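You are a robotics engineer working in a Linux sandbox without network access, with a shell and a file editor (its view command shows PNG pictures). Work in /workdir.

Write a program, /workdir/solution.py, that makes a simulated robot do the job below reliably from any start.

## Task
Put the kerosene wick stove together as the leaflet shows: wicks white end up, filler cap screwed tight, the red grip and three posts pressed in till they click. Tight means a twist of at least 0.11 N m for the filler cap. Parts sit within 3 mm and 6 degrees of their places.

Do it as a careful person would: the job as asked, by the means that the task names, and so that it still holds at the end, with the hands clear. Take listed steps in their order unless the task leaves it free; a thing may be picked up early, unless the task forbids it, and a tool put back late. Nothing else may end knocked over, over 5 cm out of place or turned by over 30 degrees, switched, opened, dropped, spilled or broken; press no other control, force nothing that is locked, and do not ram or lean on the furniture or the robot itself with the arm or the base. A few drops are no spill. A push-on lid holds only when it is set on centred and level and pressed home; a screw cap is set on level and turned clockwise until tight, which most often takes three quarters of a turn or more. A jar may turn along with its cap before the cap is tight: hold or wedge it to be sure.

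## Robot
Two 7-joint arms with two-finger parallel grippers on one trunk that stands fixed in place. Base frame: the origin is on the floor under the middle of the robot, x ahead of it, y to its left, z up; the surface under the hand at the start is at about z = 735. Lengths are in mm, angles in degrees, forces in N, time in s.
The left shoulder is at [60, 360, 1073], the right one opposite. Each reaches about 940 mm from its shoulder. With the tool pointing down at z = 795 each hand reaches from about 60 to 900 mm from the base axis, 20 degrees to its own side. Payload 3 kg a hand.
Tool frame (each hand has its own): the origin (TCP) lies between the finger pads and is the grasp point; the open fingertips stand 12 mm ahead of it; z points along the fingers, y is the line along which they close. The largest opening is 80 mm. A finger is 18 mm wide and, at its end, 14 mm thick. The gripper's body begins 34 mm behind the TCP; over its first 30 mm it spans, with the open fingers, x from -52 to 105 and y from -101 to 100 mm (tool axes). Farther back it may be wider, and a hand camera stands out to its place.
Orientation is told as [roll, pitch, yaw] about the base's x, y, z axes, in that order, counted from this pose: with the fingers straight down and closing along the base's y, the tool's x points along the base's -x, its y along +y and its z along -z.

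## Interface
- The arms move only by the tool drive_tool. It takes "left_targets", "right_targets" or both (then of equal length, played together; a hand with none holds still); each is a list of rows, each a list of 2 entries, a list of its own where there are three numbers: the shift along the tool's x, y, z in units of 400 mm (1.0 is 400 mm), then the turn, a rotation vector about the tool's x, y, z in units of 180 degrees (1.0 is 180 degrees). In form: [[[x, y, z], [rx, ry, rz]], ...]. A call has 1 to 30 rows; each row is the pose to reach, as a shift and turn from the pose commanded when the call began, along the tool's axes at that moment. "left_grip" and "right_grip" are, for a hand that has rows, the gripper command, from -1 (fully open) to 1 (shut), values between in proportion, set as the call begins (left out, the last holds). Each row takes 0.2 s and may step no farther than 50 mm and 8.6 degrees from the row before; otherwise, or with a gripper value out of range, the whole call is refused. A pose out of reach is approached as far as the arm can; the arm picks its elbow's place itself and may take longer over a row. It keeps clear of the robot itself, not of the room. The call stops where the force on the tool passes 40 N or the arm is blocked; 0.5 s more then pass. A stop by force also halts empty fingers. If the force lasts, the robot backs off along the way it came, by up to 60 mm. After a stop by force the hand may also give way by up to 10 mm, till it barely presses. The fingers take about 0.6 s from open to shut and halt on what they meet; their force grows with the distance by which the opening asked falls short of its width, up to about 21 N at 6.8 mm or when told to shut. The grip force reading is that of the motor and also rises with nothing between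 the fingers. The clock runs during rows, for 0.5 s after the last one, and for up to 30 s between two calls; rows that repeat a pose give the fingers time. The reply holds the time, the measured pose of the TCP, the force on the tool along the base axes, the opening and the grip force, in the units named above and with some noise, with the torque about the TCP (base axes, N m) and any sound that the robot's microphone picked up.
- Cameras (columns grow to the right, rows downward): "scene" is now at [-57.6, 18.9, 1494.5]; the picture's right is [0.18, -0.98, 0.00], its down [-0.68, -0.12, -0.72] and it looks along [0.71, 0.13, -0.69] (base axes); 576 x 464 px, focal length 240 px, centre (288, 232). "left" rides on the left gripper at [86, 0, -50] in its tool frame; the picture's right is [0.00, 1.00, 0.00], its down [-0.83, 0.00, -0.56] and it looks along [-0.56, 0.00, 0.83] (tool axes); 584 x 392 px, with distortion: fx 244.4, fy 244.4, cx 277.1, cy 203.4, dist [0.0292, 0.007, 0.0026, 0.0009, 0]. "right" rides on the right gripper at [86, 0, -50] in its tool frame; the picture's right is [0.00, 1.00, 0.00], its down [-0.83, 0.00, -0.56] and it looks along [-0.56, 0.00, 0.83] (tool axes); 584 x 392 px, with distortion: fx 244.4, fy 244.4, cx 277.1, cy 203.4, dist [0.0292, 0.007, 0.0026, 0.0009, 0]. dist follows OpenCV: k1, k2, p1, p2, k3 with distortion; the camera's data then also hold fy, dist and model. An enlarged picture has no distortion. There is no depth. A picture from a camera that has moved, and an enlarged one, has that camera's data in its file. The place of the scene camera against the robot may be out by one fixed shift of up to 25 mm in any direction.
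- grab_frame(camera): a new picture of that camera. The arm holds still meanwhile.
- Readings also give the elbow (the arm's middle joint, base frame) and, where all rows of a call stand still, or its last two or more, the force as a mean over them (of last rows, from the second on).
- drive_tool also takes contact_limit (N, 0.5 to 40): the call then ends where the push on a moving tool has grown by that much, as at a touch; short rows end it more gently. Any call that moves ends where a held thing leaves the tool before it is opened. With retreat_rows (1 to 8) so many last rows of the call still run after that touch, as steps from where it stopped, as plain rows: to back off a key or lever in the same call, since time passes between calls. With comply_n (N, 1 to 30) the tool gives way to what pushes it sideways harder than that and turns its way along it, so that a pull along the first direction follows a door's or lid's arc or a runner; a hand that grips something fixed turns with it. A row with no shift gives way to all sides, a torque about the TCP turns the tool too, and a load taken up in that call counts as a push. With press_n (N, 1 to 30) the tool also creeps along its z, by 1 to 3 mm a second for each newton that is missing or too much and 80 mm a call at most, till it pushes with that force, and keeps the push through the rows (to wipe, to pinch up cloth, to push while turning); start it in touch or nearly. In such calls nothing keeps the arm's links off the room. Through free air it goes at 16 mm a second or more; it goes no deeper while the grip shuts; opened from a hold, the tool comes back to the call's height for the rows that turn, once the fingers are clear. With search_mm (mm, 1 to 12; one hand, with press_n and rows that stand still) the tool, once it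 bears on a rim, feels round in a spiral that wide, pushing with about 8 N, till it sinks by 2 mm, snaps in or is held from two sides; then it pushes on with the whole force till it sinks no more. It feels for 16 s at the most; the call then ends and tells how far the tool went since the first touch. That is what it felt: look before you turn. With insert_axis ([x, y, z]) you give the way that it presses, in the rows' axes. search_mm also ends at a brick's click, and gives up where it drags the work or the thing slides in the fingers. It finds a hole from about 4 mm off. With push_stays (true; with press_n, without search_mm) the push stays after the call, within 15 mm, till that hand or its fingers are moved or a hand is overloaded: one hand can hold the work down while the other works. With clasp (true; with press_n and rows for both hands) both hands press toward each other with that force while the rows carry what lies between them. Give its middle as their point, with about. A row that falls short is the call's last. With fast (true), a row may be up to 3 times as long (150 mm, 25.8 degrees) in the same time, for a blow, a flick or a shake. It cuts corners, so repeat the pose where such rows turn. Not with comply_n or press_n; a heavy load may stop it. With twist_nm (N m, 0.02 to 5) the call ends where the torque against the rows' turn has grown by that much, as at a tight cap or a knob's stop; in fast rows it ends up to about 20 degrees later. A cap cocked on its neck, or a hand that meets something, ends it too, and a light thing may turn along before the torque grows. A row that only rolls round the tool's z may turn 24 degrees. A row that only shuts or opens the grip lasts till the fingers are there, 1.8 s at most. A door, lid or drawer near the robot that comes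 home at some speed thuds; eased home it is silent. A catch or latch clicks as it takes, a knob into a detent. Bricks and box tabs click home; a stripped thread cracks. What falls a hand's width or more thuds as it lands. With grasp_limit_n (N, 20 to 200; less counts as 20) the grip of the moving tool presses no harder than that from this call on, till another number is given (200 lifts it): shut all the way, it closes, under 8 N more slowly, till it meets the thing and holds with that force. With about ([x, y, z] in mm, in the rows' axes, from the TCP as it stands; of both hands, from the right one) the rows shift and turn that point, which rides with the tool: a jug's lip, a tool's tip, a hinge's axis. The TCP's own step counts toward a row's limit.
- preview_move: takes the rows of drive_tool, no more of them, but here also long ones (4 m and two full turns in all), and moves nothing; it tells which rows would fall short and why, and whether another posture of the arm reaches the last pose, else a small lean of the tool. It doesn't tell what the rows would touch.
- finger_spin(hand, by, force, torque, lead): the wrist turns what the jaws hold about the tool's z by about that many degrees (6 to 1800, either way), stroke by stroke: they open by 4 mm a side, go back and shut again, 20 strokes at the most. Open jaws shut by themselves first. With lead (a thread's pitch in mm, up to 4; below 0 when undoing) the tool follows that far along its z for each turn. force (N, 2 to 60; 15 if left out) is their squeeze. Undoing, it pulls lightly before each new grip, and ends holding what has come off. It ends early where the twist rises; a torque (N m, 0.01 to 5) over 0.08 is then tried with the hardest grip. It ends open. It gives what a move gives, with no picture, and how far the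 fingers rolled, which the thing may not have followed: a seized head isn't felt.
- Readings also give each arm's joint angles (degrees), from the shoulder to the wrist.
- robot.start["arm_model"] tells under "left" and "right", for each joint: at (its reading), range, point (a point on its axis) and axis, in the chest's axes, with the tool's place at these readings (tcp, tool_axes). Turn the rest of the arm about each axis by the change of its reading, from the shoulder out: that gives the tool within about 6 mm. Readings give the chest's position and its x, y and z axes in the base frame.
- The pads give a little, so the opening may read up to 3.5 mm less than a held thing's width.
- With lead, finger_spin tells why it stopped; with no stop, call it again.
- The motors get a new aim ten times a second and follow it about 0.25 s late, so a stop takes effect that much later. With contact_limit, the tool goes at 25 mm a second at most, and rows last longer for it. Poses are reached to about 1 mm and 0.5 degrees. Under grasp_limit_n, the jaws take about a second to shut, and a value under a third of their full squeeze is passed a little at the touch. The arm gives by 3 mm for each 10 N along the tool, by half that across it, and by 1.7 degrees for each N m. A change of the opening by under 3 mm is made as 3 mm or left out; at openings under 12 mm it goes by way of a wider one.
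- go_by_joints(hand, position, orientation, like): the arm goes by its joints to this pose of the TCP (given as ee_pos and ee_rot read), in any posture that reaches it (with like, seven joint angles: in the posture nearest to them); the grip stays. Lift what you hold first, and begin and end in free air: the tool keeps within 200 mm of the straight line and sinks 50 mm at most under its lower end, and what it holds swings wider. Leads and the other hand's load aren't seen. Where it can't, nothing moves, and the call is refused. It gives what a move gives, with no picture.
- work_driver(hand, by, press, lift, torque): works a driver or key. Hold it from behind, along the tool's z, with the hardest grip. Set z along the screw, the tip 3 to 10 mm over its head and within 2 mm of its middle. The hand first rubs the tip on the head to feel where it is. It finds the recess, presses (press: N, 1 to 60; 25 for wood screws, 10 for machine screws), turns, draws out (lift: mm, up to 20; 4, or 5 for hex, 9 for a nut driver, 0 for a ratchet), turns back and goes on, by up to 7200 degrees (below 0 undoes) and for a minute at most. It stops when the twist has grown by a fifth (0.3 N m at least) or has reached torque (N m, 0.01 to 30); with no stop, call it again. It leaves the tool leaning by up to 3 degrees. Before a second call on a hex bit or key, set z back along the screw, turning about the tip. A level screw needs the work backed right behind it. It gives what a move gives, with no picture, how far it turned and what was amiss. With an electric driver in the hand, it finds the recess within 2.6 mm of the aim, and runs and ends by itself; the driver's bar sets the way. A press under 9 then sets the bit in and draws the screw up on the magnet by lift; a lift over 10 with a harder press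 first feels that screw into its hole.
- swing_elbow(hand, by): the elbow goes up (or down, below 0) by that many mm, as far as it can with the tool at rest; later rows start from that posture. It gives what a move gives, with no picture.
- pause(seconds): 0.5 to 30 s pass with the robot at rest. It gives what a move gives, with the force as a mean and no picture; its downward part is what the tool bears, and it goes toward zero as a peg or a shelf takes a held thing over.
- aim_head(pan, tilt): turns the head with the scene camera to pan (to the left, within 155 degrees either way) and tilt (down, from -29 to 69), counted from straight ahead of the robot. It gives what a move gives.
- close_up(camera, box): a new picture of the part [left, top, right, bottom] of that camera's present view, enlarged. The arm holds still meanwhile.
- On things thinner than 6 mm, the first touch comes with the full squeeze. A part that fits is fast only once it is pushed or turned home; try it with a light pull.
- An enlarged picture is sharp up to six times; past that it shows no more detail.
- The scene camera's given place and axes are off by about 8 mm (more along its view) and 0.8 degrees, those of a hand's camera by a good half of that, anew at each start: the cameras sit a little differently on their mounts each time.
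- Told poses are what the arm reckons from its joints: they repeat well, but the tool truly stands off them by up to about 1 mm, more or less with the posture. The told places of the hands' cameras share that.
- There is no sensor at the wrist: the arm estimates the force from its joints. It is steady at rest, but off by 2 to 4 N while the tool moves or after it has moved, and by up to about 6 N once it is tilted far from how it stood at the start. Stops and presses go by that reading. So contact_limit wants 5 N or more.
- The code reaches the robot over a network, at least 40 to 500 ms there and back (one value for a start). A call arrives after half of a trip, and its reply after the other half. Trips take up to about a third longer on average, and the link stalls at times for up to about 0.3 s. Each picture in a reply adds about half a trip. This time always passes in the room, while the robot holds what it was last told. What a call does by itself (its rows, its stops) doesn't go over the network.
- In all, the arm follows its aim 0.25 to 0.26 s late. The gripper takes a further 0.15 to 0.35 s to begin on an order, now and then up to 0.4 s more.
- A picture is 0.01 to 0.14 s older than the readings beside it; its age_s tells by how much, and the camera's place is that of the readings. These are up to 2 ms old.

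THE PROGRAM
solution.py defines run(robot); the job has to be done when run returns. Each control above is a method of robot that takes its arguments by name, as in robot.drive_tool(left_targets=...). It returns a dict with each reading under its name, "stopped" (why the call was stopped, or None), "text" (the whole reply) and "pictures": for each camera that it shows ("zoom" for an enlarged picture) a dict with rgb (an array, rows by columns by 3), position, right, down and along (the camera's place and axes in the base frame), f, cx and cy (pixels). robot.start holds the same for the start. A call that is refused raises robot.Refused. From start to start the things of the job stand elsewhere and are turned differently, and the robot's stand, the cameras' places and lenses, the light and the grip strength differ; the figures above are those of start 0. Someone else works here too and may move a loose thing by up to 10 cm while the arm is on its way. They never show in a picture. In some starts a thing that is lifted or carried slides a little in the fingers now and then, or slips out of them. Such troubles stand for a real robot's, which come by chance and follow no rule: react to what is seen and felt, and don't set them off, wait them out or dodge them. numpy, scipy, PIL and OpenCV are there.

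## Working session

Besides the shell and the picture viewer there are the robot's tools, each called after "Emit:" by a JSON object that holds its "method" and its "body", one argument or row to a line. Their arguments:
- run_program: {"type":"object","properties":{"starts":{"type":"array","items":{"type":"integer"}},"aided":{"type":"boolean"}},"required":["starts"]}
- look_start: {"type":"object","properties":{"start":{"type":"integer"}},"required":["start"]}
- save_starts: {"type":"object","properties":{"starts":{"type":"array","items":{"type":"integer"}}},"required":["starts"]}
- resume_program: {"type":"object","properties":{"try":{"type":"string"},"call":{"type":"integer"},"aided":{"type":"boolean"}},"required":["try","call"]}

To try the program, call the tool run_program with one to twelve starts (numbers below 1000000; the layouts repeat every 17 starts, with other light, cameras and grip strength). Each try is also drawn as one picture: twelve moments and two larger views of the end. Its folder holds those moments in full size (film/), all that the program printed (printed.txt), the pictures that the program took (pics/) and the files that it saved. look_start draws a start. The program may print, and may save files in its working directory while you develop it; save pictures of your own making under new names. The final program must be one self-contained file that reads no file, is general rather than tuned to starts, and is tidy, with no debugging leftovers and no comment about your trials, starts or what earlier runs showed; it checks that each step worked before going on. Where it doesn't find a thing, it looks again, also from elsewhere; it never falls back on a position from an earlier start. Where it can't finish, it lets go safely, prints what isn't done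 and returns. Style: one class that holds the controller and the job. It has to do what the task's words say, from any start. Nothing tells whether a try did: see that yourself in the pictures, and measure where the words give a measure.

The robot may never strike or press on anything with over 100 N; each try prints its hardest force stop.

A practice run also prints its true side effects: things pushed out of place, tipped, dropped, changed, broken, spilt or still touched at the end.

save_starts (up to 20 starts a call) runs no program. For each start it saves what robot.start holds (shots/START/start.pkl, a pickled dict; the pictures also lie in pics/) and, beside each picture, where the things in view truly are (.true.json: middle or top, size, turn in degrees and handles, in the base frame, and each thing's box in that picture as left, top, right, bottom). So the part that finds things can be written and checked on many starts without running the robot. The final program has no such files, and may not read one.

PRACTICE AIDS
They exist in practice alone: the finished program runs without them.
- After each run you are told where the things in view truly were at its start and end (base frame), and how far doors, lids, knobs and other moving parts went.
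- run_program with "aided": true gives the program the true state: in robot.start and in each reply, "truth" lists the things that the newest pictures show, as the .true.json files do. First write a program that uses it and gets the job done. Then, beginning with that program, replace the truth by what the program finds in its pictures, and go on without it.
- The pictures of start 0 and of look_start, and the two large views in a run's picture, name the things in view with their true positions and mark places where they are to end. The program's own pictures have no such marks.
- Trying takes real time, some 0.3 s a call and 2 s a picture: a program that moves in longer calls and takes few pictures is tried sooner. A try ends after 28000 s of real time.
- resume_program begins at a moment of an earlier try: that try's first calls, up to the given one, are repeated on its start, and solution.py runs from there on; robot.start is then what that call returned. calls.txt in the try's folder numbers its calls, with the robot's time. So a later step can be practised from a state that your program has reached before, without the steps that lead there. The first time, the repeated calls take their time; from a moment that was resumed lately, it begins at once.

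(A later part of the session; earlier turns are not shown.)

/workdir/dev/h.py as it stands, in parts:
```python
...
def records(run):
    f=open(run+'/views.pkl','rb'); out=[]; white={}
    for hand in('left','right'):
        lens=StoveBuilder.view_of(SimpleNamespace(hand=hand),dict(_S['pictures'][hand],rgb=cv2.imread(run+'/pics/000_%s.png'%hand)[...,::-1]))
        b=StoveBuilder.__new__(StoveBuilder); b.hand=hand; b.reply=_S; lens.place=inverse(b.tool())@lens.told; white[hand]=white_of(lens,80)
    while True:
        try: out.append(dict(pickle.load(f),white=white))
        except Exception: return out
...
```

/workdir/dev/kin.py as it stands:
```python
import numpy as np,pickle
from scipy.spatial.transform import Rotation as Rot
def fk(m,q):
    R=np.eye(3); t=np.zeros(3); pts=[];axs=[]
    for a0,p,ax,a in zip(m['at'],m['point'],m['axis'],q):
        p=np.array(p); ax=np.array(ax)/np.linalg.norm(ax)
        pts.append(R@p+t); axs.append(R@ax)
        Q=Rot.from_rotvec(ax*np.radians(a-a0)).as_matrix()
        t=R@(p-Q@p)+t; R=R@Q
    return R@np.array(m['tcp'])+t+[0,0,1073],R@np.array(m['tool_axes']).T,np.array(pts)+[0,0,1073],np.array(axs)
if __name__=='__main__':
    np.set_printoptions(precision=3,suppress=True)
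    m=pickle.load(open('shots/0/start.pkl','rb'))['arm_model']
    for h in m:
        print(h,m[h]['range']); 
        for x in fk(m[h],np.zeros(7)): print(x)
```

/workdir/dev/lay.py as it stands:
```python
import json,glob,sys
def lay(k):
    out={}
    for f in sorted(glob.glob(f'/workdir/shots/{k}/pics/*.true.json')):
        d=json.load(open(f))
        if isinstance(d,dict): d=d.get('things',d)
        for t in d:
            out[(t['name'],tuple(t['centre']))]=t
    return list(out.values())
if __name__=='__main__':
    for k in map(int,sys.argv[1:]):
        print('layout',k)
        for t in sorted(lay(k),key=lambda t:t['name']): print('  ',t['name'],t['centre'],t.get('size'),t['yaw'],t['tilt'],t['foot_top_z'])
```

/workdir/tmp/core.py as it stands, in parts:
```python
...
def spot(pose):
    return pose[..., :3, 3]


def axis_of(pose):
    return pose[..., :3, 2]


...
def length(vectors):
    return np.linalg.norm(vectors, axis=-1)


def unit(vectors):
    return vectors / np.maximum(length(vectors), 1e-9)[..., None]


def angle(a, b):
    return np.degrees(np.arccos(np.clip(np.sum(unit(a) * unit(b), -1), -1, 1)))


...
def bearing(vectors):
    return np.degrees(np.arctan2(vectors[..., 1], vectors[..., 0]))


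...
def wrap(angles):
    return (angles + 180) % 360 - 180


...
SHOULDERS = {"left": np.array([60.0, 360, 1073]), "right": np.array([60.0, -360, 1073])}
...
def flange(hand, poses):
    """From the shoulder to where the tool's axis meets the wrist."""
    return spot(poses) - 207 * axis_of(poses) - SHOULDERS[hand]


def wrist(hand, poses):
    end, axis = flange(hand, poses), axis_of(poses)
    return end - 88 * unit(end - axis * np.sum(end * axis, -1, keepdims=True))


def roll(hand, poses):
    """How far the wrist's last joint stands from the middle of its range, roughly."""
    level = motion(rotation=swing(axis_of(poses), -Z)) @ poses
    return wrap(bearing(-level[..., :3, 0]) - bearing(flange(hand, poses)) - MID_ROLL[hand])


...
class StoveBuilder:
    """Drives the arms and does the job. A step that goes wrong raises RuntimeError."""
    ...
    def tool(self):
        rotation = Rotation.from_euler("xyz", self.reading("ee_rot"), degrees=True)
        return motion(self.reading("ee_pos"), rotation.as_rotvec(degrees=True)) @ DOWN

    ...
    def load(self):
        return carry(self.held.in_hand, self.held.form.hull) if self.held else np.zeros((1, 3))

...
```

```bash
cd /workdir && grep -v "restore" runs/021_start40/log.txt | cut -c1-200 | awk '$1>=700'; head -40 runs/021_start40/log.txt | grep -v restore | cut -c1-200
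```

```text
  702  155    lower gap 1.6 err[0.5 0. ] F[-1.  -1.3  2. ]
  704  155    refit #309 wick [669.7 142.6 797.0|t0@7] d[-0.2  0.6 -0. ] a0.4 ev0.57/0.66
  704  155   accept wick [-18.   31.2  50. ] off[-0.3  0.5 -0. ]
  714  156   checked #312 left narrow sleeve cost0.0 grasp[ 0.  0. 67.] t0 pick[757 330 814|t0@21 r-82 s611] put[689 111 864|t0@76 r-78 s588] 
  720  156     refit #314 narrow sleeve [757.5 330.3 746.9|t1@52] d[ 0.6  0.2 -0.1] a0.6 ev0.62/0.84
  723  156     lower gap 0.1 err[ 0.1 -0.6] F[-0.3  0.1  1.5]
  730  156    refit_held #319 narrow sleeve d[ 0.3 -0.  -0. ] a0.3 rot[ 0.   0.3 -0. ] ev0.53/0.46 op51.4
  730  157    refit #319 tank [689.1 110.5 747.0|t0@-104] d[ 0.2 -1.   0. ] a0.0 ev0.55/0.49
  734  157     call #320 drive_tool  [689.4 110.4 864.4] F[-0.2  0.8  1.9] op51.4 stopped in row 11 (left hand): touch
  734  157    lower gap 1.8 err[0.5 0.3] F[-0.2  0.8  1.9]
  737  157    refit #323 narrow sleeve [690.7 111.2 796.8|t0@-151] d[ 1.5  0.8 -0.2] a0.1 ev0.52/0.75
  737  157   accept narrow sleeve [ 0.  0. 50.] off[ 1.6  0.7 -0.2]
  745  158   checked #325 right wide sleeve cost3.4 grasp[ 0.  50.3 78. ] t0 pick[787 -266 825|t0@-20 r48 s646] put[648 81 875|t0@76 r44 s647] 
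  750  158     refit #327 wide sleeve [834.0 -256.9 746.8|t2@-20] d[-1.1 -0.1 -0.2] a1.7 ev0.64/0.59
  754  158     lower gap 0.1 err[ 0.  -0.3] F[-1.1 -0.1  1.1]
  762  159    refit_held #333 wide sleeve d[0.7 1.3 0.9] a0.8 rot[-0.6  0.4 -0. ] ev0.41/0.20 op2.7
  762  159    refit #333 tank [689.1 111.1 747.0|t0@-105] d[-0.   0.6 -0. ] a0.2 ev0.54/0.21
  765  159    lower gap 2.2 err[-0.2 -0.5] F[-1.5 -2.5  4. ]
  768  159    refit #337 wide sleeve [688.3 110.5 796.7|t0@-73] d[-0.7 -0.7 -0.3] a0.2 ev0.65/0.60
  768  159   accept wide sleeve [ 0.  0. 50.] off[-0.8 -0.5 -0.3]
  768  160   checked #338 right drum cost1.9 grasp[  0.   63.7 107. ] t10 pick[789 -139 854|t10@-43 r71 s657] put[662 53 904|t10@-24 r73 s625] 
  772  160     refit #340 drum [833.6 -93.0 746.6|t0@-56] d[ 0.4 -0.  -0.4] a0.6 ev0.72/0.54
  776  160     lower gap 0.5 err[-0.5  0.6] F[ 0.2 -1.3  1.4]
  783  160    refit_held #345 drum d[-0.2  1.4  0.9] a0.7 rot[-0.7 -0.1 -0.1] ev0.54/0.19 op2.9
  783  160    refit #345 tank [688.4 111.0 747.0|t0@-104] d[-0.8 -0.1 -0. ] a0.2 ev0.55/0.16
  786  160    lower gap 1.1 err[-0.1  0.3] F[ 0.8 -2.   1.8]
  788  160    refit #349 drum [686.5 111.4 796.7|t0@-21] d[-1.5  0.5 -0.3] a0.3 ev0.74/0.57
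  788  160   accept drum [ 0.  0. 50.] off[-1.9  0.5 -0.3]
  797  161   checked #352 left spreader cost1.0 grasp[ 0.  0. 26.] t0 pick[660 326 773|t0@94 r-57 s522] put[688 111 899|t0@76 r-58 s589] 
  802  161     refit #354 spreader [660.5 325.0 746.9|t1@79] d[ 0.3 -0.4 -0.1] a0.6 ev0.64/1.00
  805  161     lower gap 0.8 err[-0.5  0. ] F[-1.   1.2  1.2]
  812  161    refit_held #359 spreader d[-0.1  0.2 -0.2] a0.3 rot[-0.1  0.2 -0. ] ev0.43/0.49 op14.7
  812  161    refit #359 tank [689.0 111.7 747.0|t0@-105] d[ 0.6  0.7 -0. ] a0.2 ev0.57/0.46
  814  161    lower gap 1.5 err[0.4 0. ] F[0.9 1.2 4.1]
  817  161    refit #363 spreader [688.9 111.1 872.9|t1@-134] d[-0.1 -0.5 -0. ] a0.6 ev0.51/1.00
  817  161   accept spreader [  0.   0. 126.] off[-0.  -0.4 -0. ]
  824  162   checked #365 right post cost0.3 grasp[  0.    0.  108.8] t0 pick[677 -169 856|t0@128 r-14 s558] put[649 38 906|t0@75 r-14 s623] 
  828  162     refit #367 post [677.1 -169.5 747.0|t0@118] d[ 0.3  0.1 -0. ] a0.2 ev0.64/0.55
  831  162     lower gap 0.3 err[0.  0.1] F[-0.3  0.9  0.1]
  838  162    refit_held #372 post d[ 0.  -0.1 -0.3] a0.1 rot[ 0.1  0.1 -0. ] ev0.53/0.43 op13.3
  838  163    refit #372 tank [688.2 111.3 747.0|t0@-105] d[-0.8 -0.5 -0. ] a0.3 ev0.49/0.33
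  842  163     call #374 drive_tool  [648.9  37.1 907.4] F[0.1 0.  0.9] op13.3 stopped in row 9 (right hand): touch
  842  163    lower gap 3.3 err[0.5 0.1] F[0.1 0.  0.9]
  845  163    refit #377 post [648.7 36.3 796.9|t1@80] d[0.5 0.2 0. ] a1.0 ev0.60/0.60
  845  163    checked #378 right  cost0.3 grasp[  0.    0.  108.8] t0 pick- put[648 37 906|t0@75 r-34 s623] 
  847  163     refit #380 tank [687.8 111.2 747.0|t0@-104] d[-0.3 -0.   0. ] a0.1 ev0.52/0.45
  850  163     lower gap 0.1 err[-0.3 -0.2] F[-0.9 -1.1  0.4]
  854  163    call #383 drive_tool {'press_n': 24} [648.8  37.  904.2] F[-6.  -4.1 23.7] op13.5 heard: snap
  859  163    accept post [-42.  -72.7  50. ] off[ 0.4 -0.8  0. ]
  859  164    refit #388 tank [687.9 111.3 747.0|t0@-104] d[0.  0.1 0. ] a0.0 ev0.52/0.47
  868  164   checked #392 left post cost1.5 grasp[  0.    0.  108.8] t10 pick[677 -124 856|t10@-32 r51 s662] put[772 114 906|t10@-14 r50 s631] 
  874  165     refit #394 post [677.1 -123.5 747.0|t1@-44] d[ 1.3 -0.3 -0. ] a1.3 ev0.67/0.53
  878  165     lower gap 0.2 err[0.9 0.7] F[-1.   1.7  1.1]
  886  165    refit_held #400 post d[-1.5 -0.5 -0.4] a0.7 rot[ 0.1 -0.7 -0. ] ev0.32/0.55 op13.5
  886  165    refit #400 tank [689.1 111.3 747.0|t0@-110] d[ 1.2 -0.  -0. ] a5.9 ev0.53/0.20
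  889  165     call #402 drive_tool  [773.1 105.  924.2] F[-0.8  1.4  2.9] op13.5 stopped in row 5 (left hand): touch
  890  165     call #403 drive_tool  [773.  105.5 924.3] F[-0.4  1.2  2.5] op13.5 stopped in row 3 (left hand): touch
  890  165    lower gap 20.4 err[-0.1  0.2] F[-0.4  1.2  2.5]
  908  165    call #404 drive_tool {'press_n': 8, 'search_mm': 4} [773.7 106.1 922.3] F[0.5 3.5 8.3] op13.3 the left tool went since the first touch: [0.6, 0.3, -1.8]
  908  165    !! put RuntimeError("the post doesn't go down")
  908  167   checked #405 left post cost0.4 grasp[  0.2   0.3 108.4] t9 pick- put[650 290 855|t9@1 r52 s475] ASIDE
  917  167    refit_held #410 post d[-1.7  1.  -0.7] a0.9 rot[-0.5 -0.7  0.1] ev0.63/0.50 op13.3
  920  167    lower gap 1.5 err[0.1 0.9] F[-0.5  0.8  4.1]
  923  167    refit #415 post [649.6 290.9 747.0|t0@-60] d[-0.3  0.7 -0. ] a0.2 ev0.59/0.79
  923  167   checked #416 left post cost0.3 grasp[  0.    0.  108.8] t0 pick[650 291 856|t0@120 r-8 s506] put[652 187 906|t0@70 r-9 s531] 
  927  167     refit #418 post [649.3 290.0 747.0|t0@-169] d[-0.5 -0.7 -0. ] a0.3 ev0.49/0.79
  930  168     lower gap -0.6 err[ 0.2 -0.2] F[-0.3  2.1  0.4]
  935  168    refit_held #423 post d[ 0.2  0.4 -0.1] a0.2 rot[0.  0.2 0. ] ev0.57/0.48 op13.3
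  935  168    refit #423 tank [687.9 112.1 747.0|t0@-110] d[-1.2  0.8 -0. ] a0.3 ev0.44/0.24
  938  168     call #425 drive_tool  [650.1 187.5 923.5] F[-0.3  0.9  1.6] op13.3 stopped in row 5 (left hand): touch
  939  168     call #426 drive_tool  [651.  186.4 923.3] F[-1.3  1.   0. ] op13.3 stopped in row 2 (left hand): touch
  939  168    lower gap 19.6 err[ 0.6 -0.5] F[-1.3  1.   0. ]
  956  168    call #427 drive_tool {'press_n': 8, 'search_mm': 4} [650.5 186.  921.4] F[0.2 3.5 6.1] op13.3 the left tool went since the first touch: [0.1, -0.5, -2.0]
  956  168    !! put RuntimeError("the post doesn't go down")
  956  170   checked #428 left post cost0.0 grasp[  0.2  -0.4 108.1] t0 pick- put[650 295 855|t0@2 r51 s505] ASIDE
  965  170    refit_held #433 post d[-0.3 -0.6 -0.9] a0.2 rot[ 0.2  0.  -0. ] ev0.53/0.52 op13.3
  967  170    lower gap 0.7 err[ 0.  -0.6] F[-0.6  0.6  3.7]
  970  171    refit #437 post [649.5 294.6 747.0|t0@-81] d[-0.4 -0.6 -0. ] a0.1 ev0.57/0.79
  970  171   checked #438 left post cost0.9 grasp[  0.    0.  108.8] t5 pick[650 294 856|t5@40 r-89 s493] put[772 106 906|t5@11 r-105 s653] 
  977  171     refit #440 post [648.4 294.5 747.0|t0@-164] d[-1.4  0.   0. ] a0.2 ev0.51/0.79
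  980  171     lower gap 0.9 err[-0.6  0. ] F[-0.5  1.6  1.3]
  988  171    refit_held #445 post d[-0.2 -0.2 -0.6] a0.0 rot[0. 0. 0.] ev0.63/0.47 op13.4
  988  171    refit #445 tank [688.8 111.6 747.0|t0@-109] d[ 0.9 -0.5 -0. ] a0.7 ev0.42/0.23
  990  171     call #446 drive_tool  [773.3 106.  923.5] F[-0.4  1.2  3. ] op13.3 stopped in row 5 (left hand): touch
  991  171     call #447 drive_tool  [772.3 107.1 923.6] F[0.2 1.3 1.4] op13.3 stopped in row 3 (left hand): touch
  991  171    lower gap 18.9 err[-0.1  0.4] F[0.2 1.3 1.4]
 1008  171    call #448 drive_tool {'press_n': 8, 'search_mm': 4} [773.1 106.9 921.8] F[-0.6  1.2  6.6] op13.3 the left tool went since the first touch: [0.5, 0.0, -1.8]
 1008  171    !! put RuntimeError("the post doesn't go down")
 1008  174   checked #449 left post cost0.3 grasp[  0.2   0.1 109.1] t5 pick- put[650 290 856|t5@-160 r71 s523] ASIDE
 1026  174    refit_held #455 post d[-3.4  0.  -0.5] a1.7 rot[-0.1 -1.7 -0. ] ev0.54/0.47 op13.3
 1029  175    lower gap 0.4 err[0.2 0. ] F[-0.4  1.4  0.1]
 1032  175    refit #460 post [648.8 289.4 747.0|t0@-46] d[-1.1 -0.7 -0. ] a0.1 ev0.55/0.79
 1032  176   checked #461 left post cost2.6 grasp[  0.    0.  119.8] t15 pick[649 289 867|t15@24 r78 s463] put[773 107 917|t15@21 r88 s630] 
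 1035  176     refit #463 post [648.8 290.0 747.0|t0@-23] d[ 0.1  0.6 -0. ] a0.1 ev0.54/0.79
 1038  176     lower gap 0.1 err[ 0.1 -0.3] F[0.3 1.1 1.4]
 1046  176    refit_held #468 post d[ 0.4 -1.  -0.3] a0.4 rot[ 0.3  0.3 -0.1] ev0.36/0.52 op13.1
 1046  176    refit #468 tank [688.4 111.8 747.0|t0@-108] d[-0.4  0.2 -0. ] a0.6 ev0.50/0.20
 1048  176     call #469 drive_tool  [772.6 108.7 934.9] F[-0.7  2.   1.5] op13.1 stopped in row 5 (left hand): touch
 1049  176     call #470 drive_tool  [772.2 108.1 934.7] F[-0.8  2.2  1.6] op13.1 stopped in row 2 (left hand): touch
 1049  176    lower gap 19.4 err[ 0.1 -0.1] F[-0.8  2.2  1.6]
 1066  177    call #471 drive_tool {'press_n': 8, 'search_mm': 4} [772.4 107.7 933. ] F[-0.2  1.8  9. ] op13.1 the left tool went since the first touch: [0.6, 0.1, -2.0]
 1066  177    !! put RuntimeError("the post doesn't go down")
 1066  178   checked #472 left post cost0.7 grasp[ -0.    0.4 119.8] t15 pick- put[650 290 867|t15@1 r52 s456] ASIDE
 1076  178    refit_held #477 post d[-0.8  1.2  0.2] a0.6 rot[-0.4 -0.4  0.1] ev0.62/0.55 op13.1
 1078  178    lower gap 0.5 err[-0.2  0.3] F[-0.2  0.6  2.2]
 1081  179    refit #481 post [648.2 289.8 747.0|t0@-38] d[-1.5 -0.4 -0. ] a0.3 ev0.57/0.79
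 1081  180   checked #482 left post cost2.7 grasp[  0.    0.  122.8] t0 pick[649 289 870|t0@142 r84 s506] put[650 186 920|t0@72 r83 s529] 
 1085  180     refit #484 post [647.7 290.3 746.9|t0@-70] d[-0.8  0.5 -0. ] a0.2 ev0.55/0.79
 1088  180     lower gap -0.0 err[-0.1  0.2] F[-0.1  0.6  1.2]
 1093  180    refit_held #489 post d[ 0.6 -0.2 -0.2] a0.3 rot[ 0.   0.3 -0. ] ev0.54/0.52 op12.9
 1093  180    refit #489 tank [688.6 110.8 747.0|t0@-107] d[ 0.2 -0.9 -0. ] a1.4 ev0.49/0.50
 1097  180     call #491 drive_tool  [647.9 184.1 921.2] F[0.4 0.8 2.3] op12.9 stopped in row 9 (left hand): touch
 1097  180    lower gap 3.1 err[ 0.1 -0.1] F[0.4 0.8 2.3]
 1100  181    refit #494 post [647.6 183.2 797.1|t0@-130] d[-0.6 -1.3 -0. ] a0.3 ev0.57/0.62
 1100  181    checked #495 left  cost2.7 grasp[  0.    0.  122.8] t0 pick- put[648 184 920|t0@73 r-85 s528] 
 1109  181     refit #498 tank [689.1 111.6 747.0|t0@-106] d[ 0.6  0.8 -0. ] a0.5 ev0.50/0.53
 1112  181     lower gap 0.4 err[ 0.4 -0.1] F[0.7 1.3 0.8]
 1115  181    call #501 drive_tool {'press_n': 24} [649.4 184.4 918.4] F[-5.2  3.2 23.8] op13.0 heard: snap
 1120  181    accept post [-42.   72.7  50. ] off[-0.2 -1.5 -0. ]
 1120  182    refit #506 tank [689.2 111.9 747.0|t0@-105] d[ 0.1  0.3 -0. ] a0.6 ev0.50/0.53
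 1120  182   checked #507 left post cost5.4 grasp[  0.    0.  112.8] t25 pick[677 -214 860|t25@-38 r51 s679] put[773 112 910|t25@-15 r50 s588] 
 1127  183     refit #509 post [676.2 -214.1 747.0|t2@-48] d[ 0.7 -1.1 -0. ] a1.5 ev0.61/0.55
 1131  183     lower gap 0.7 err[ 0.2 -0.7] F[-0.3  0.2  1.4]
 1140  183    refit_held #515 post d[ 2.1  0.2 -1.7] a1.3 rot[-0.1  1.3  0. ] ev0.29/0.52 op13.4
 1140  183    refit #515 tank [689.9 111.8 747.0|t0@-102] d[ 0.7 -0.1 -0. ] a3.4 ev0.53/0.14
 1143  183     call #517 drive_tool  [773.8 115.7 927.9] F[-0.4  2.2  2.5] op13.4 stopped in row 5 (left hand): touch
 1144  183     call #518 drive_tool  [774.5 116.3 927.9] F[-0.3  1.7  1.3] op13.4 stopped in row 3 (left hand): touch
 1144  183    lower gap 19.5 err[ 0.3 -0. ] F[-0.3  1.7  1.3]
 1155  183    call #519 drive_tool {'press_n': 8, 'search_mm': 4} [769.6 114.  910.6] F[-0.6  0.2  2.7] op13.3 the left tool went since the first touch: [-4.8, -2.1, -17.3] | stopped in row 8 (left ha
 1158  183     lose post [773.7 116.7 797.0|t0@-102]
 1158  183     !! refit RuntimeError("the post isn't where it was expected")
 1171  184   recognise #531 views3 near[773.7 116.6 762. ] lost['post']
 1171  185   checked #532 left post cost3.8 grasp[  0.    0.  108.8] t10 pick[774 113 905|t10@15 r-100 s639] put[774 116 906|t10@19 r-96 s639] 
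 1184  186     refit #535 post [774.1 112.3 796.1|t1@177] d[-0.9 -0.2  0. ] a1.2 ev0.57/0.71
 1188  186     lower gap -0.0 err[-0.1  1.1] F[-0.3  0.5  2.3]
 1192  186    refit_held #541 post d[-1.   0.2 -0.7] a0.5 rot[-0.2 -0.4 -0. ] ev0.58/0.47 op13.3
 1192  186    refit #541 tank [689.3 111.6 747.0|t0@-102] d[-0.6 -0.2 -0. ] a1.0 ev0.57/0.20
 1195  186    lower gap 0.9 err[-0.2 -0.6] F[0.1 0.  3.4]
 1197  186    refit #545 post [774.1 114.0 797.0|t1@-151] d[-0.1 -1.3 -0. ] a1.0 ev0.60/0.62
 1197  186    checked #546 left  cost2.4 grasp[  0.    0.  122.8] t10 pick- put[773 115 920|t10@18 r-97 s640] 
 1199  187     refit #548 tank [689.5 111.7 747.0|t0@-103] d[ 0.2  0.1 -0. ] a0.2 ev0.55/0.32
 1202  187     lower gap 0.3 err[-0.3  0.2] F[0.6 1.6 2.7]
 1206  187    call #551 drive_tool {'press_n': 24} [774.  113.1 918.7] F[-1.7 -0.1 23.7] op13.1 heard: snap
 1211  187    accept post [84.  0. 50.] off[ 0.7 -0.6  0. ]
 1211  187    refit #556 tank [689.3 111.3 747.0|t0@-103] d[-0.2 -0.4 -0. ] a0.4 ev0.53/0.33
 1211  187   checked #557 left pan support cost0.9 grasp[-46.    0.   18.5] t0 pick[613 463 765|t0@113 r99 s485] put[643 110 936|t0@77 r70 s551] 
 1224  187     refit #560 pan support [632.0 503.0 746.4|t0@27] d[-0.5 -1.1 -0.6] a0.3 ev0.57/0.79
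 1228  188     lower gap -0.9 err[0.4 0.4] F[ 0.6 -0.3  1. ]
 1236  188    refit_held #566 pan support d[-1.   0.   0.6] a0.1 rot[-0.1  0.  -0. ] ev0.62/0.53 op5.9
 1236  188    refit #566 tank [689.6 110.9 747.0|t0@-103] d[ 0.3 -0.4 -0. ] a0.2 ev0.46/0.45
 1239  188    lower gap 1.2 err[-0.1 -0.4] F[-0.8 -0.1  2.9]
 1241  188    refit #570 pan support [688.6 110.6 917.8|t0@-34] d[-0.9 -0.  -0.2] a0.2 ev0.55/0.70
 1241  188   accept pan support [  0.   0. 171.] off[-0.9  0.  -0.2]
 1246  188  END [] real 1994 mem 1074
    7    3   find_landmark [815.5 137.7 747.0|t0@0] yaw1.0
   34    5   calibrate tank views5 [809.8 140.1 747.0|t0@-170] [ 3.5 -2.8 -3.3  3.8 -2.4  0.7]
   56    6   find_landmark [625.4 -112.2 747.0|t0@0] yaw0.3
   78    7   calibrate racks views5 [626.8 -109.0 747.0|t0@-61] [ 5.1 -3.   5.9 -2.3 -3.6  3.2]
   95    9   recognise #65 views18 nearNone lost['red grip', 'filler cap', 'wick', 'wick']
   95   64   recognise #65 views18 nearNone lost['red grip', 'wick', 'wick']
  142   83   recognise #75 views3 near[567.1 165.6 762. ] lost['red grip', 'wick', 'wick']
  162   85   recognise #85 views3 near[ 667.3 -312.2  762. ] lost['wick', 'wick']
  182   88   recognise #95 views3 near[ 576. -103.  762.] lost['wick']
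  182   92  survey [array([ 4.2, -2.9,  5.9, -2. , -1.8,  1.5]), array([ 3. , -2.7, -3.4,  4. , -1.3,  1.9])]
  182   92  choose_goal [689.  100.9 747. ] rel[-58. -40.  -0.]
  191   93    checked #97 left  cost2.3 grasp[ 0.   0.  15.2] t0 pick- put[723 140 811|t0@1 r64 s613] 
  196   93     refit #99 tank [809.8 139.8 747.0|t0@-176] d[ 0.1 -0.4  0. ] a0.0 ev0.61/0.52
  199   93     lower gap -0.1 err[0.2 0.4] F[0.8 0.5 1.6]
  209   93    refit #105 tank [690.6 103.6 747.0|t0@-176] d[ 0.   1.7 -0. ] a0.9 ev0.53/0.53
  221  101   checked #107 right red grip cost19.6 grasp[-5.   0.  23.6] t45 pick[553 167 752|t45@-6 r72 s592] put[731 27 825|t45@24 r-52 s589] 
  230  101     refit #110 red grip [576.3 164.4 746.6|t88@173] d[-0.   0.4 -0. ] a2.0 ev0.70/0.78
  234  101     lower gap -0.6 err[-0.   0.2] F[-1.  -0.4 -0.7]
```

```bash
cd /workdir && cat dev/h.py dev/v.py && python dev/v.py 021_start40:400,423,445,515,105,117
```

```text
import sys,pickle,time,numpy as np,cv2,glob
sys.path.insert(0,'/workdir/tmp'); sys.path.insert(0,'/workdir/dev')
from core import *
from lay import lay
from show import sheet,lab
cv2.setNumThreads(1)
np.set_printoptions(precision=2,suppress=True,linewidth=200)
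NAMES={'burner drum':'drum','filler cap':'filler cap','flame spreader':'spreader','narrow pierced sleeve':'narrow sleeve','pan support':'pan support','stove post':'post','wick raiser grip':'red grip','wick tube':'wick','wide pierced sleeve':'wide sleeve'}
def truth(run): 
    k=int(run.split('start')[-1])%17
    return [(NAMES[t['name']],np.array(t['centre']),t['tilt'],t['yaw']) for t in lay(k) if t['name'] in NAMES]
_S=pickle.load(open('/workdir/shots/0/start.pkl','rb'))
def records(run):
    f=open(run+'/views.pkl','rb'); out=[]; white={}
    for hand in('left','right'):
        lens=StoveBuilder.view_of(SimpleNamespace(hand=hand),dict(_S['pictures'][hand],rgb=cv2.imread(run+'/pics/000_%s.png'%hand)[...,::-1]))
        b=StoveBuilder.__new__(StoveBuilder); b.hand=hand; b.reply=_S; lens.place=inverse(b.tool())@lens.told; white[hand]=white_of(lens,80)
    while True:
        try: out.append(dict(pickle.load(f),white=white))
        except Exception: return out
def thing(t):
    if not t: return None
    x=make(t[0],t[1]); x.in_hand=t[2]; return x
def builder(snap):
    b=StoveBuilder.__new__(StoveBuilder)
    b.random=np.random.default_rng(0); b.hand=snap['hand']; b.stove=thing(snap['stove']); b.held=thing(snap['held'])
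    b.fixtures=[thing(t) for t in snap['fixtures']]; b.loose=[thing(t) for t in snap['loose']]; b.lost=[thing(t) for t in snap['lost']]
    b.mounts=dict(snap['mounts']); b.fitted=list(snap['fitted']); b.goal=snap['goal']; b.shunned=[]
    b.seats={k:[s for s in v if not any(fk==k and length((fs-s)[:2])<1 for fk,fs in b.fitted)] for k,v in SEATS.items()}
    for k,s in b.fitted: b.stove.form=joined(b.stove.form,SHAPES[k],s)
    return b
def view(rec,mounts=None):
    b=StoveBuilder.__new__(StoveBuilder); b.hand=rec['snap']['hand']; b.reply=rec['reply']
    v=b.view_of(rec['pic'],rec['white'][b.hand]); v.camera=v.told@(mounts or rec['snap']['mounts'])[b.hand]; v.rgb=np.asarray(rec['pic']['rgb']); v.n=rec['n']; v.where=rec['where']; v.tool=b.tool()
    for points in (part for side in (1,-1) for part in finger(b.reading("opening"),side)):
        local=carry(inverse(v.camera)@b.tool(),points); c=cv2.convexHull(np.round(pixels(v,local)).astype(np.int32))
        cv2.fillConvexPoly(v.range,c,float(local[:,2].min())); cv2.polylines(v.range,[c],True,float(local[:,2].min()),7)
    return v
def draw(v,things,s=2,others=(),im=None,col=(0,255,0)):
    im=cv2.resize(v.rgb,None,fx=s,fy=s,interpolation=cv2.INTER_CUBIC) if im is None else im
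    for t in things:
        if not len(t.form.edges): continue
        _,p,_=visible_edges(t,v,[*others,t])
        for q in p: cv2.circle(im,tuple(int(round(c)) for c in (q+.5)*s-.5),0 if s<2 else 1,col,-1)
    return im
def crop(v,centre,half=45,size=180,things=()):
    l=carry(inverse(v.camera),np.array([centre],float))[0]; p=pixels(v,l); r=half*v.focal/l[2]
    if not(0<p[0]<v.rgb.shape[1] and 0<p[1]<v.rgb.shape[0]) or l[2]<0: return None
    s=size/2/r; M=np.array([[s,0,size/2-s*p[0]],[0,s,size/2-s*p[1]]])
    im=cv2.warpAffine(v.rgb,M,(size,size),flags=cv2.INTER_CUBIC)
    for t in things:
        _,q,_=visible_edges(t,v,[t])
        for x in q: cv2.circle(im,tuple(int(round(c)) for c in M@np.r_[x,1]),0,(0,255,0),-1)
    return im
# usage: v.py run:n ...   draws the believed things over recorded views
from h import *
ims=[]
for a in sys.argv[1:]:
    run,ns=a.split(':'); run=glob.glob('runs/'+run)[0]; R=records(run)
    for n in map(int,ns.split(',')):
        r=min((r for r in R if r['n']>0),key=lambda r:abs(r['n']-n)); b=builder(r['snap']); v=view(r)
        if b.held: b.held.pose=v.tool@b.held.in_hand
        th=[t for t in b.things()+[b.held]*bool(b.held) if t.pose is not None]
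        im=draw(v,th,s=1,others=th); ims.append(lab(im,'%s #%d %s'%(run[5:],r['n'],r['where'][-1])))
        print(run,r['n'],[(t.kind,'%.2f/%.2f'%e) for t in th if len(t.form.edges) and (e:=evidence(t,[v],th))[1]>0.03])
sheet(ims,'tmp/a.png',2)
runs/021_start40 400 [('tank', '0.54/0.21'), ('post', '0.44/0.28')]
runs/021_start40 423 [('tank', '0.36/0.25'), ('racks', '0.67/0.68'), ('post', '0.58/0.47')]
runs/021_start40 445 [('tank', '0.36/0.23'), ('racks', '0.70/0.95'), ('pan support', '0.21/0.06'), ('post', '0.46/0.17'), ('post', '0.58/0.50')]
runs/021_start40 515 [('tank', '0.61/0.15'), ('post', '0.35/0.34')]
runs/021_start40 105 [('tank', '0.40/0.53'), ('racks', '0.50/0.36'), ('drum', '0.69/0.12'), ('wide sleeve', '0.56/0.09'), ('narrow sleeve', '0.66/0.32'), ('spreader', '0.47/0.87'), ('filler cap', '0.43/0.77'), ('wick', '0.54/0.79'), ('wick', '0.46/0.79'), ('red grip', '0.53/0.78')]
runs/021_start40 117 [('tank', '0.46/0.48'), ('drum', '0.62/0.18'), ('narrow sleeve', '0.59/0.12'), ('wick', '0.52/0.03'), ('red grip', '0.59/0.56')]
```

View /workdir/tmp/a.png

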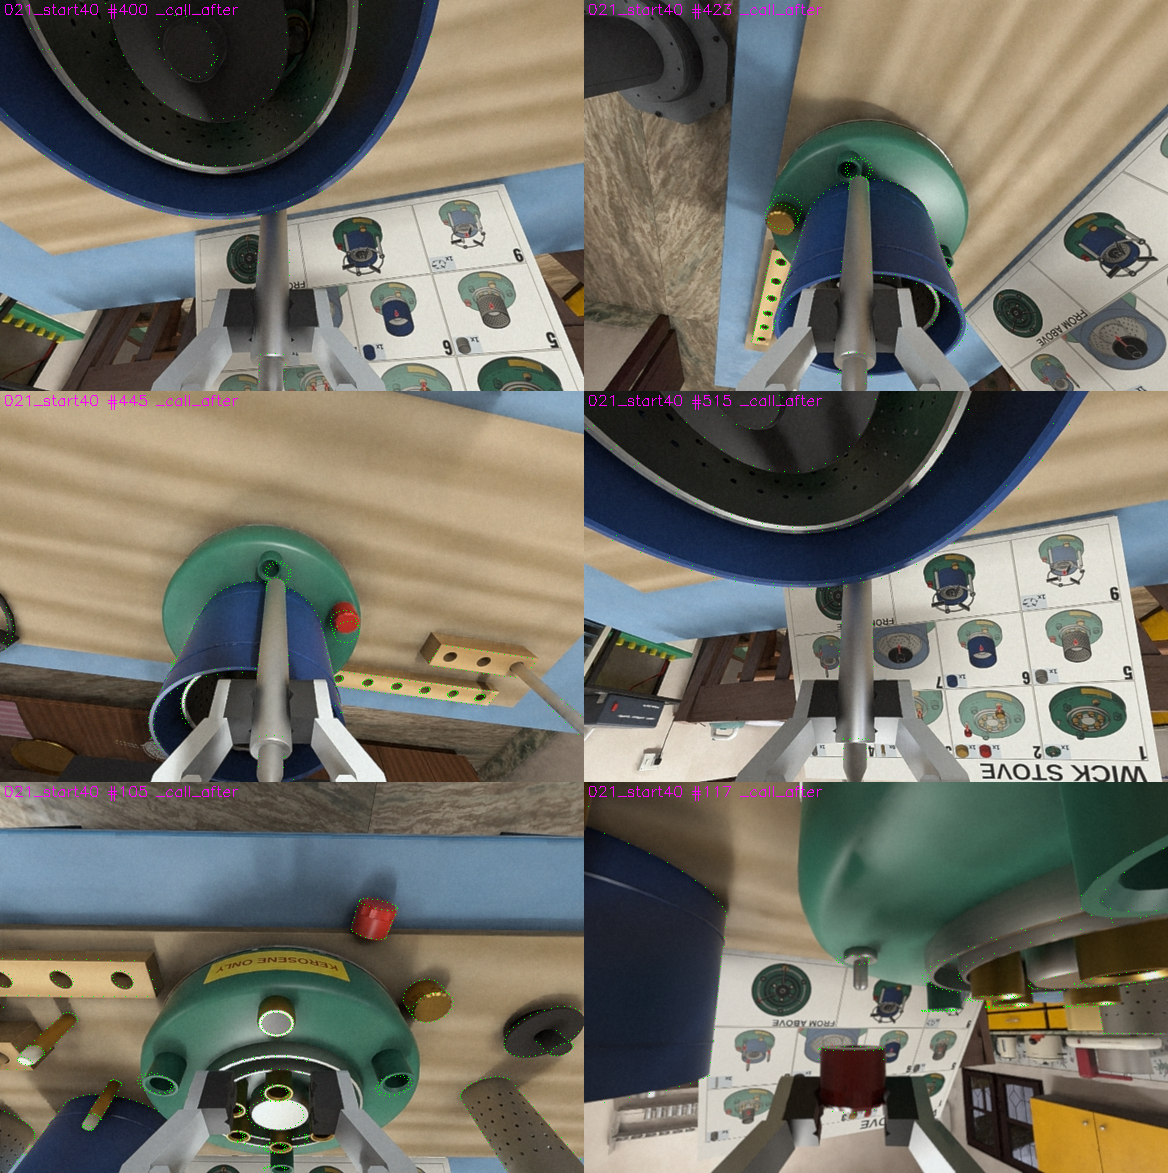

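```bash
cd /workdir && python dev/kin.py && cat > dev/j0.py <<'EOF'
from h import *
import kin
M=_S=pickle.load(open('/workdir/shots/0/start.pkl','rb'))['arm_model']
for run in sys.argv[1:]:
    for r in records('runs/'+run):
        if r['n']<0: continue
        h=r['snap']['hand']; b=StoveBuilder.__new__(StoveBuilder); b.hand=h; b.reply=r['reply']; T=b.tool()
        q=np.array(r['reply'][h+'_joint angles']); tilt=angle(axis_of(T),-Z)
        p,R,pts,axs=kin.fk(M[h],q)
        w=pts[5]-SHOULDERS[h]; e=pts[3]-SHOULDERS[h]; u=unit(w); up=unit(Z-u*u[2]); side=np.cross(u,up)
        sw=np.degrees(np.arctan2(e@side,e@up))
        if tilt>24 or abs(sw)>25 or q[5]<25: print(run[4:],r['n'],h[0],spot(T).round(),'t%.0f@%.0f'%(tilt,wrap(bearing(axis_of(T))-bearing(flange(h,T)))),'r%.0f s%.0f/%.0f'%(roll(h,T),length(wrist(h,T)),length(w)),'sw%.0f'%sw,q.round(),r['where'][-2])
EOF
python dev/j0.py 021_start46 021_start36 | cut -c1-170
```

```text
left [[-164.0, 164.0], [-99.0, 99.0], [-164.0, 164.0], [6.0, 174.0], [-164.0, 164.0], [-33.0, 179.0], [-209.0, 119.0]]
[ -27.99   359.924 1980.105]
[[ 1.  0. -0.]
 [-0.  1. -0.]
 [ 0.  0.  1.]]
[[  60.     360.    1073.   ]
 [  60.     360.    1073.   ]
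 [  59.958  360.01  1388.998]
 [ 142.481  359.963 1389.05 ]
 [  60.013  360.    1773.111]
 [  60.013  360.    1773.111]
 [ -27.975  359.972 1880.105]]
[[ 0.  0. -1.]
 [-0.  1.  0.]
 [ 0. -0. -1.]
 [ 0.  1.  0.]
 [ 0.  0. -1.]
 [ 0.  1.  0.]
 [ 0.  0. -1.]]
right [[-164.0, 164.0], [-99.0, 99.0], [-164.0, 164.0], [6.0, 174.0], [-164.0, 164.0], [-33.0, 179.0], [-209.0, 119.0]]
[ -28.036 -359.975 1980.079]
[[ 1.  0.  0.]
 [-0.  1.  0.]
 [-0. -0.  1.]]
[[  60.    -360.    1073.   ]
 [  60.    -360.    1073.   ]
 [  59.975 -359.977 1388.956]
 [ 142.473 -360.029 1389.005]
 [  59.97  -360.026 1773.043]
 [  59.97  -360.026 1773.043]
 [ -27.979 -359.995 1880.079]]
[[ 0.  0.  1.]
 [ 0.  1.  0.]
 [ 0. -0.  1.]
 [ 0.  1. -0.]
 [ 0.  0.  1.]
 [ 0.  1. -0.]
 [ 0.  0.  1.]]
start46 70 r [596. 145. 953.] t0@142 r142 s655/658 sw26 [  18.   47.   36.   75.  -28.   68. -173.] look
start46 121 l [552. 105. 800.] t30@25 r70 s402/427 sw29 [ 69.  40. -47. 135. -47. -19.  78.] approach
start46 131 l [ 602. -220.  788.] t60@58 r-77 s637/637 sw62 [ 92.  83. -58.  82. -10.  13. -86.] put
start46 135 l [ 602. -221.  807.] t60@58 r-77 s633/633 sw60 [ 92.  80. -58.  84. -12.  14. -87.] leave
start46 140 l [ 610. -220.  809.] t15@20 r63 s669/674 sw38 [ 74.  68. -42.  68.  45.  45.  -0.] approach
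start46 145 l [764.  93. 852.] t15@-21 r24 s618/629 sw30 [ 50.  54. -38.  85.  52.  44. -49.] put
start46 150 l [765.  93. 864.] t14@-20 r24 s621/630 sw29 [ 50.  53. -38.  85.  49.  45. -47.] leave
start46 153 l [764.  93. 881.] t5@-3 r43 s648/654 sw35 [ 51.  56. -44.  76.  42.  59. -22.] approach
start46 162 l [765.  92. 879.] t5@3 r43 s650/655 sw35 [ 51.  57. -44.  76.  42.  59. -21.] leave
start46 165 l [607. 234. 810.] t25@-21 r24 s412/467 sw14 [ 46.  31. -26. 126.  93.  16. -95.] approach
start46 172 l [628. -15. 952.] t0@124 r79 s599/606 sw34 [ 76.  43. -54.  92.  38.  64.  12.] look
start46 175 l [675. -33. 959.] t10@-80 r145 s641/650 sw42 [ 68.  53. -56.  78.  54.  75.  76.] look
start46 178 l [609. 234. 812.] t30@-29 r16 s408/464 sw20 [  54.   34.  -38.  127.  106.   26. -110.] approach
start46 183 l [617. 144. 850.] t30@-28 r17 s433/480 sw19 [ 61.  32. -37. 124.  93.  24. -98.] put
start46 187 l [619. 144. 866.] t31@-29 r16 s431/477 sw17 [ 61.  29. -37. 124.  89.  24. -96.] leave
start46 200 l [537. -37. 797.] t40@51 r-84 s470/515 sw2 [ 44.  35.  -3. 116. -94.  24. -50.] approach
start46 205 l [718. 202. 874.] t50@-95 r-50 s587/588 sw-55 [-46.  66.  62.  98.  -7.  47. -94.] put
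start46 211 l [718. 200. 878.] t49@-95 r-50 s587/587 sw-54 [-46.  65.  62.  98.  -7.  47. -93.] leave
start46 214 l [535.  25. 798.] t40@43 r-92 s427/505 sw25 [  73.   40.  -40.  118. -110.    2.  -25.] approach
start46 219 l [676. 191. 874.] t50@-51 r-6 s460/582 sw-27 [ -31.   52.   35.   99. -124.  -22.   61.] put
start46 223 l [676. 191. 875.] t49@-50 r-5 s461/582 sw-24 [ -28.   50.   32.   99. -122.  -24.   62.] leave
start36 110 l [543. 210. 800.] t30@-9 r37 s355/359 sw3 [ 18.  28.  -7. 148. -19. -27.   9.] approach
start36 125 l [545. 210. 800.] t30@-9 r36 s356/443 sw-26 [ -39.   38.   44.  131. -128.   12.   94.] approach
start36 131 l [608. 355. 785.] t60@43 r-91 s395/433 sw-5 [  -2.   30.    9.  133. -135.   50.  -17.] put
start36 135 l [607. 356. 808.] t59@43 r-92 s384/426 sw-4 [  -2.   26.    9.  135. -134.   47.  -19.] leave
start36 139 l [615. 361. 809.] t10@-3 r43 s438/454 sw-15 [-36.  31.  31. 129. -45.  18.  30.] approach
start36 144 l [738.   1. 854.] t10@0 r45 s646/651 sw-32 [  0.  57.  38.  77. -42.  49.  20.] put
start36 149 l [738.   2. 863.] t12@-0 r45 s638/644 sw-30 [ -0.  55.  38.  80. -42.  46.  20.] leave
start36 152 l [734.   3. 881.] t10@3 r47 s640/646 sw-30 [  0.  54.  38.  79. -40.  50.  22.] approach
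start36 161 l [736.   3. 880.] t10@3 r48 s642/648 sw-29 [  1.  53.  37.  79. -38.  50.  22.] leave
start36 164 l [615. 209. 807.] t6@-74 r-36 s485/500 sw-34 [-37.  45.  50. 119. -49.  38. -50.] approach
start36 169 l [606.  74. 846.] t5@-119 r-76 s537/551 sw-45 [-27.  54.  61. 107. -52.  56. -90.] put
start36 174 l [604.  75. 863.] t6@-118 r-76 s535/549 sw-44 [-28.  52.  62. 108. -49.  57. -91.] leave
start36 177 l [604.  75. 870.] t0@-169 r-79 s526/542 sw-42 [-27.  49.  62. 110. -53.  56. -92.] approach
start36 187 l [538.  -7. 797.] t40@50 r-85 s453/500 sw-4 [  31.   33.    8.  119. -100.   29.  -48.] approach
start36 192 l [670. 117. 874.] t50@-69 r-24 s505/514 sw-62 [-49.  71.  67. 116. -36.  18. -56.] put
start36 198 l [671. 122. 877.] t50@-70 r-25 s505/513 sw-62 [-50.  71.  67. 116. -34.  19. -57.] leave
start36 214 l [ 564. -110.  815.] t0@136 r-89 s604/615 sw-41 [   4.   59.   50.   90.  -52.   57. -107.] approach
start36 220 l [710. 108. 873.] t0@-134 r-89 s610/618 sw-37 [ -17.   52.   49.   89.  -44.   60. -111.] put
start36 225 l [710. 109. 880.] t1@-115 r-90 s611/619 sw-37 [ -17.   52.   49.   88.  -42.   60. -112.] leave
start36 228 l [638. -38. 829.] t0@120 r-15 s615/621 sw-29 [  5.  52.  38.  88. -37.  53. -40.] approach
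start36 241 l [ 633. -164.  832.] t30@39 r84 s620/631 sw-5 [ 38.  50.   7.  85. -49.  27.  74.] approach
start36 246 l [710.  46. 878.] t30@40 r85 s560/573 sw-0 [ 25.  37.   1. 102. -48.  23.  76.] put
start36 251 l [712.  46. 878.] t28@39 r84 s566/577 sw-2 [ 23.  37.   3. 101. -43.  25.  70.] leave
start36 255 r [ 641. -204.  827.] t30@-28 r-73 s442/491 sw5 [  1.  30.  10. 121. -88.  13. 101.] approach
start36 260 r [729.  70. 874.] t30@52 r8 s646/651 sw49 [ -8.  68.  54.  77. -36.  38. -39.] put
start36 264 r [726.  71. 876.] t29@52 r7 s645/650 sw49 [ -8.  67.  54.  78. -37.  38. -38.] leave
start36 283 r [ 766. -282.  870.] t0@111 r66 s622/633 sw48 [-35.  61.  58.  84. -54.  66. -85.] approach
start36 289 r [663.  35. 941.] t0@-68 r67 s638/647 sw52 [ -9.  60.  65.  79. -54.  75. -87.] put
start36 294 r [663.  37. 919.] t1@86 r67 s636/645 sw52 [ -8.  61.  64.  79. -54.  72. -87.] leave
start36 297 r [ 732. -101.  899.] t0@33 r2 s632/640 sw42 [-16.  56.  53.  81. -46.  66. -25.] approach
start36 302 r [628.  86. 944.] t0@46 r1 s639/646 sw44 [ -1.  55.  58.  79. -46.  71. -23.] put
start36 306 r [629.  86. 947.] t1@-53 r1 s639/646 sw44 [ -1.  54.  58.  79. -47.  71. -24.] leave
start36 326 r [ 676. -174.  902.] t0@-119 r-29 s557/567 sw38 [-33.  46.  58. 103. -46.  58.  11.] approach
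start36 331 r [651.   5. 947.] t0@109 r-26 s612/621 sw43 [-12.  51.  60.  88. -46.  69.   5.] put
start36 335 r [651.   5. 953.] t0@-161 r-26 s614/623 sw42 [-12.  50.  60.  87. -46.  70.   5.] leave
start36 338 r [651.   5. 952.] t0@-72 r-27 s612/621 sw42 [-12.  50.  60.  88. -46.  69.   6.] approach
start36 346 r [651.   5. 952.] t1@18 r-27 s610/619 sw42 [-12.  50.  59.  88. -45.  68.   6.] leave
start36 350 r [ 676. -264.  913.] t20@61 r15 s500/515 sw49 [-59.  53.  70. 116. -49.  42. -29.] approach
start36 355 r [650. 150. 956.] t20@58 r13 s657/663 sw56 [ -2.  65.  66.  72. -46.  60. -37.] put
start36 365 r [685. -90. 889.] t20@19 r-27 s531/546 sw32 [-24.  44.  49. 108. -50.  30.  13.] put
start36 369 r [684. -90. 910.] t20@18 r-26 s529/542 sw31 [-26.  42.  51. 109. -48.  30.  11.] leave
start36 399 r [ 677. -220.  905.] t25@-18 r-62 s469/495 sw18 [-28.  28.  39. 120. -63.  23.  62.] approach
start36 404 r [775.  81. 950.] t25@-21 r-65 s678/684 sw35 [  9.  59.  41.  63. -55.  50.  43.] put
start36 408 r [775.  80. 954.] t26@-20 r-65 s676/683 sw35 [  8.  59.  42.  64. -56.  50.  44.] leave
```

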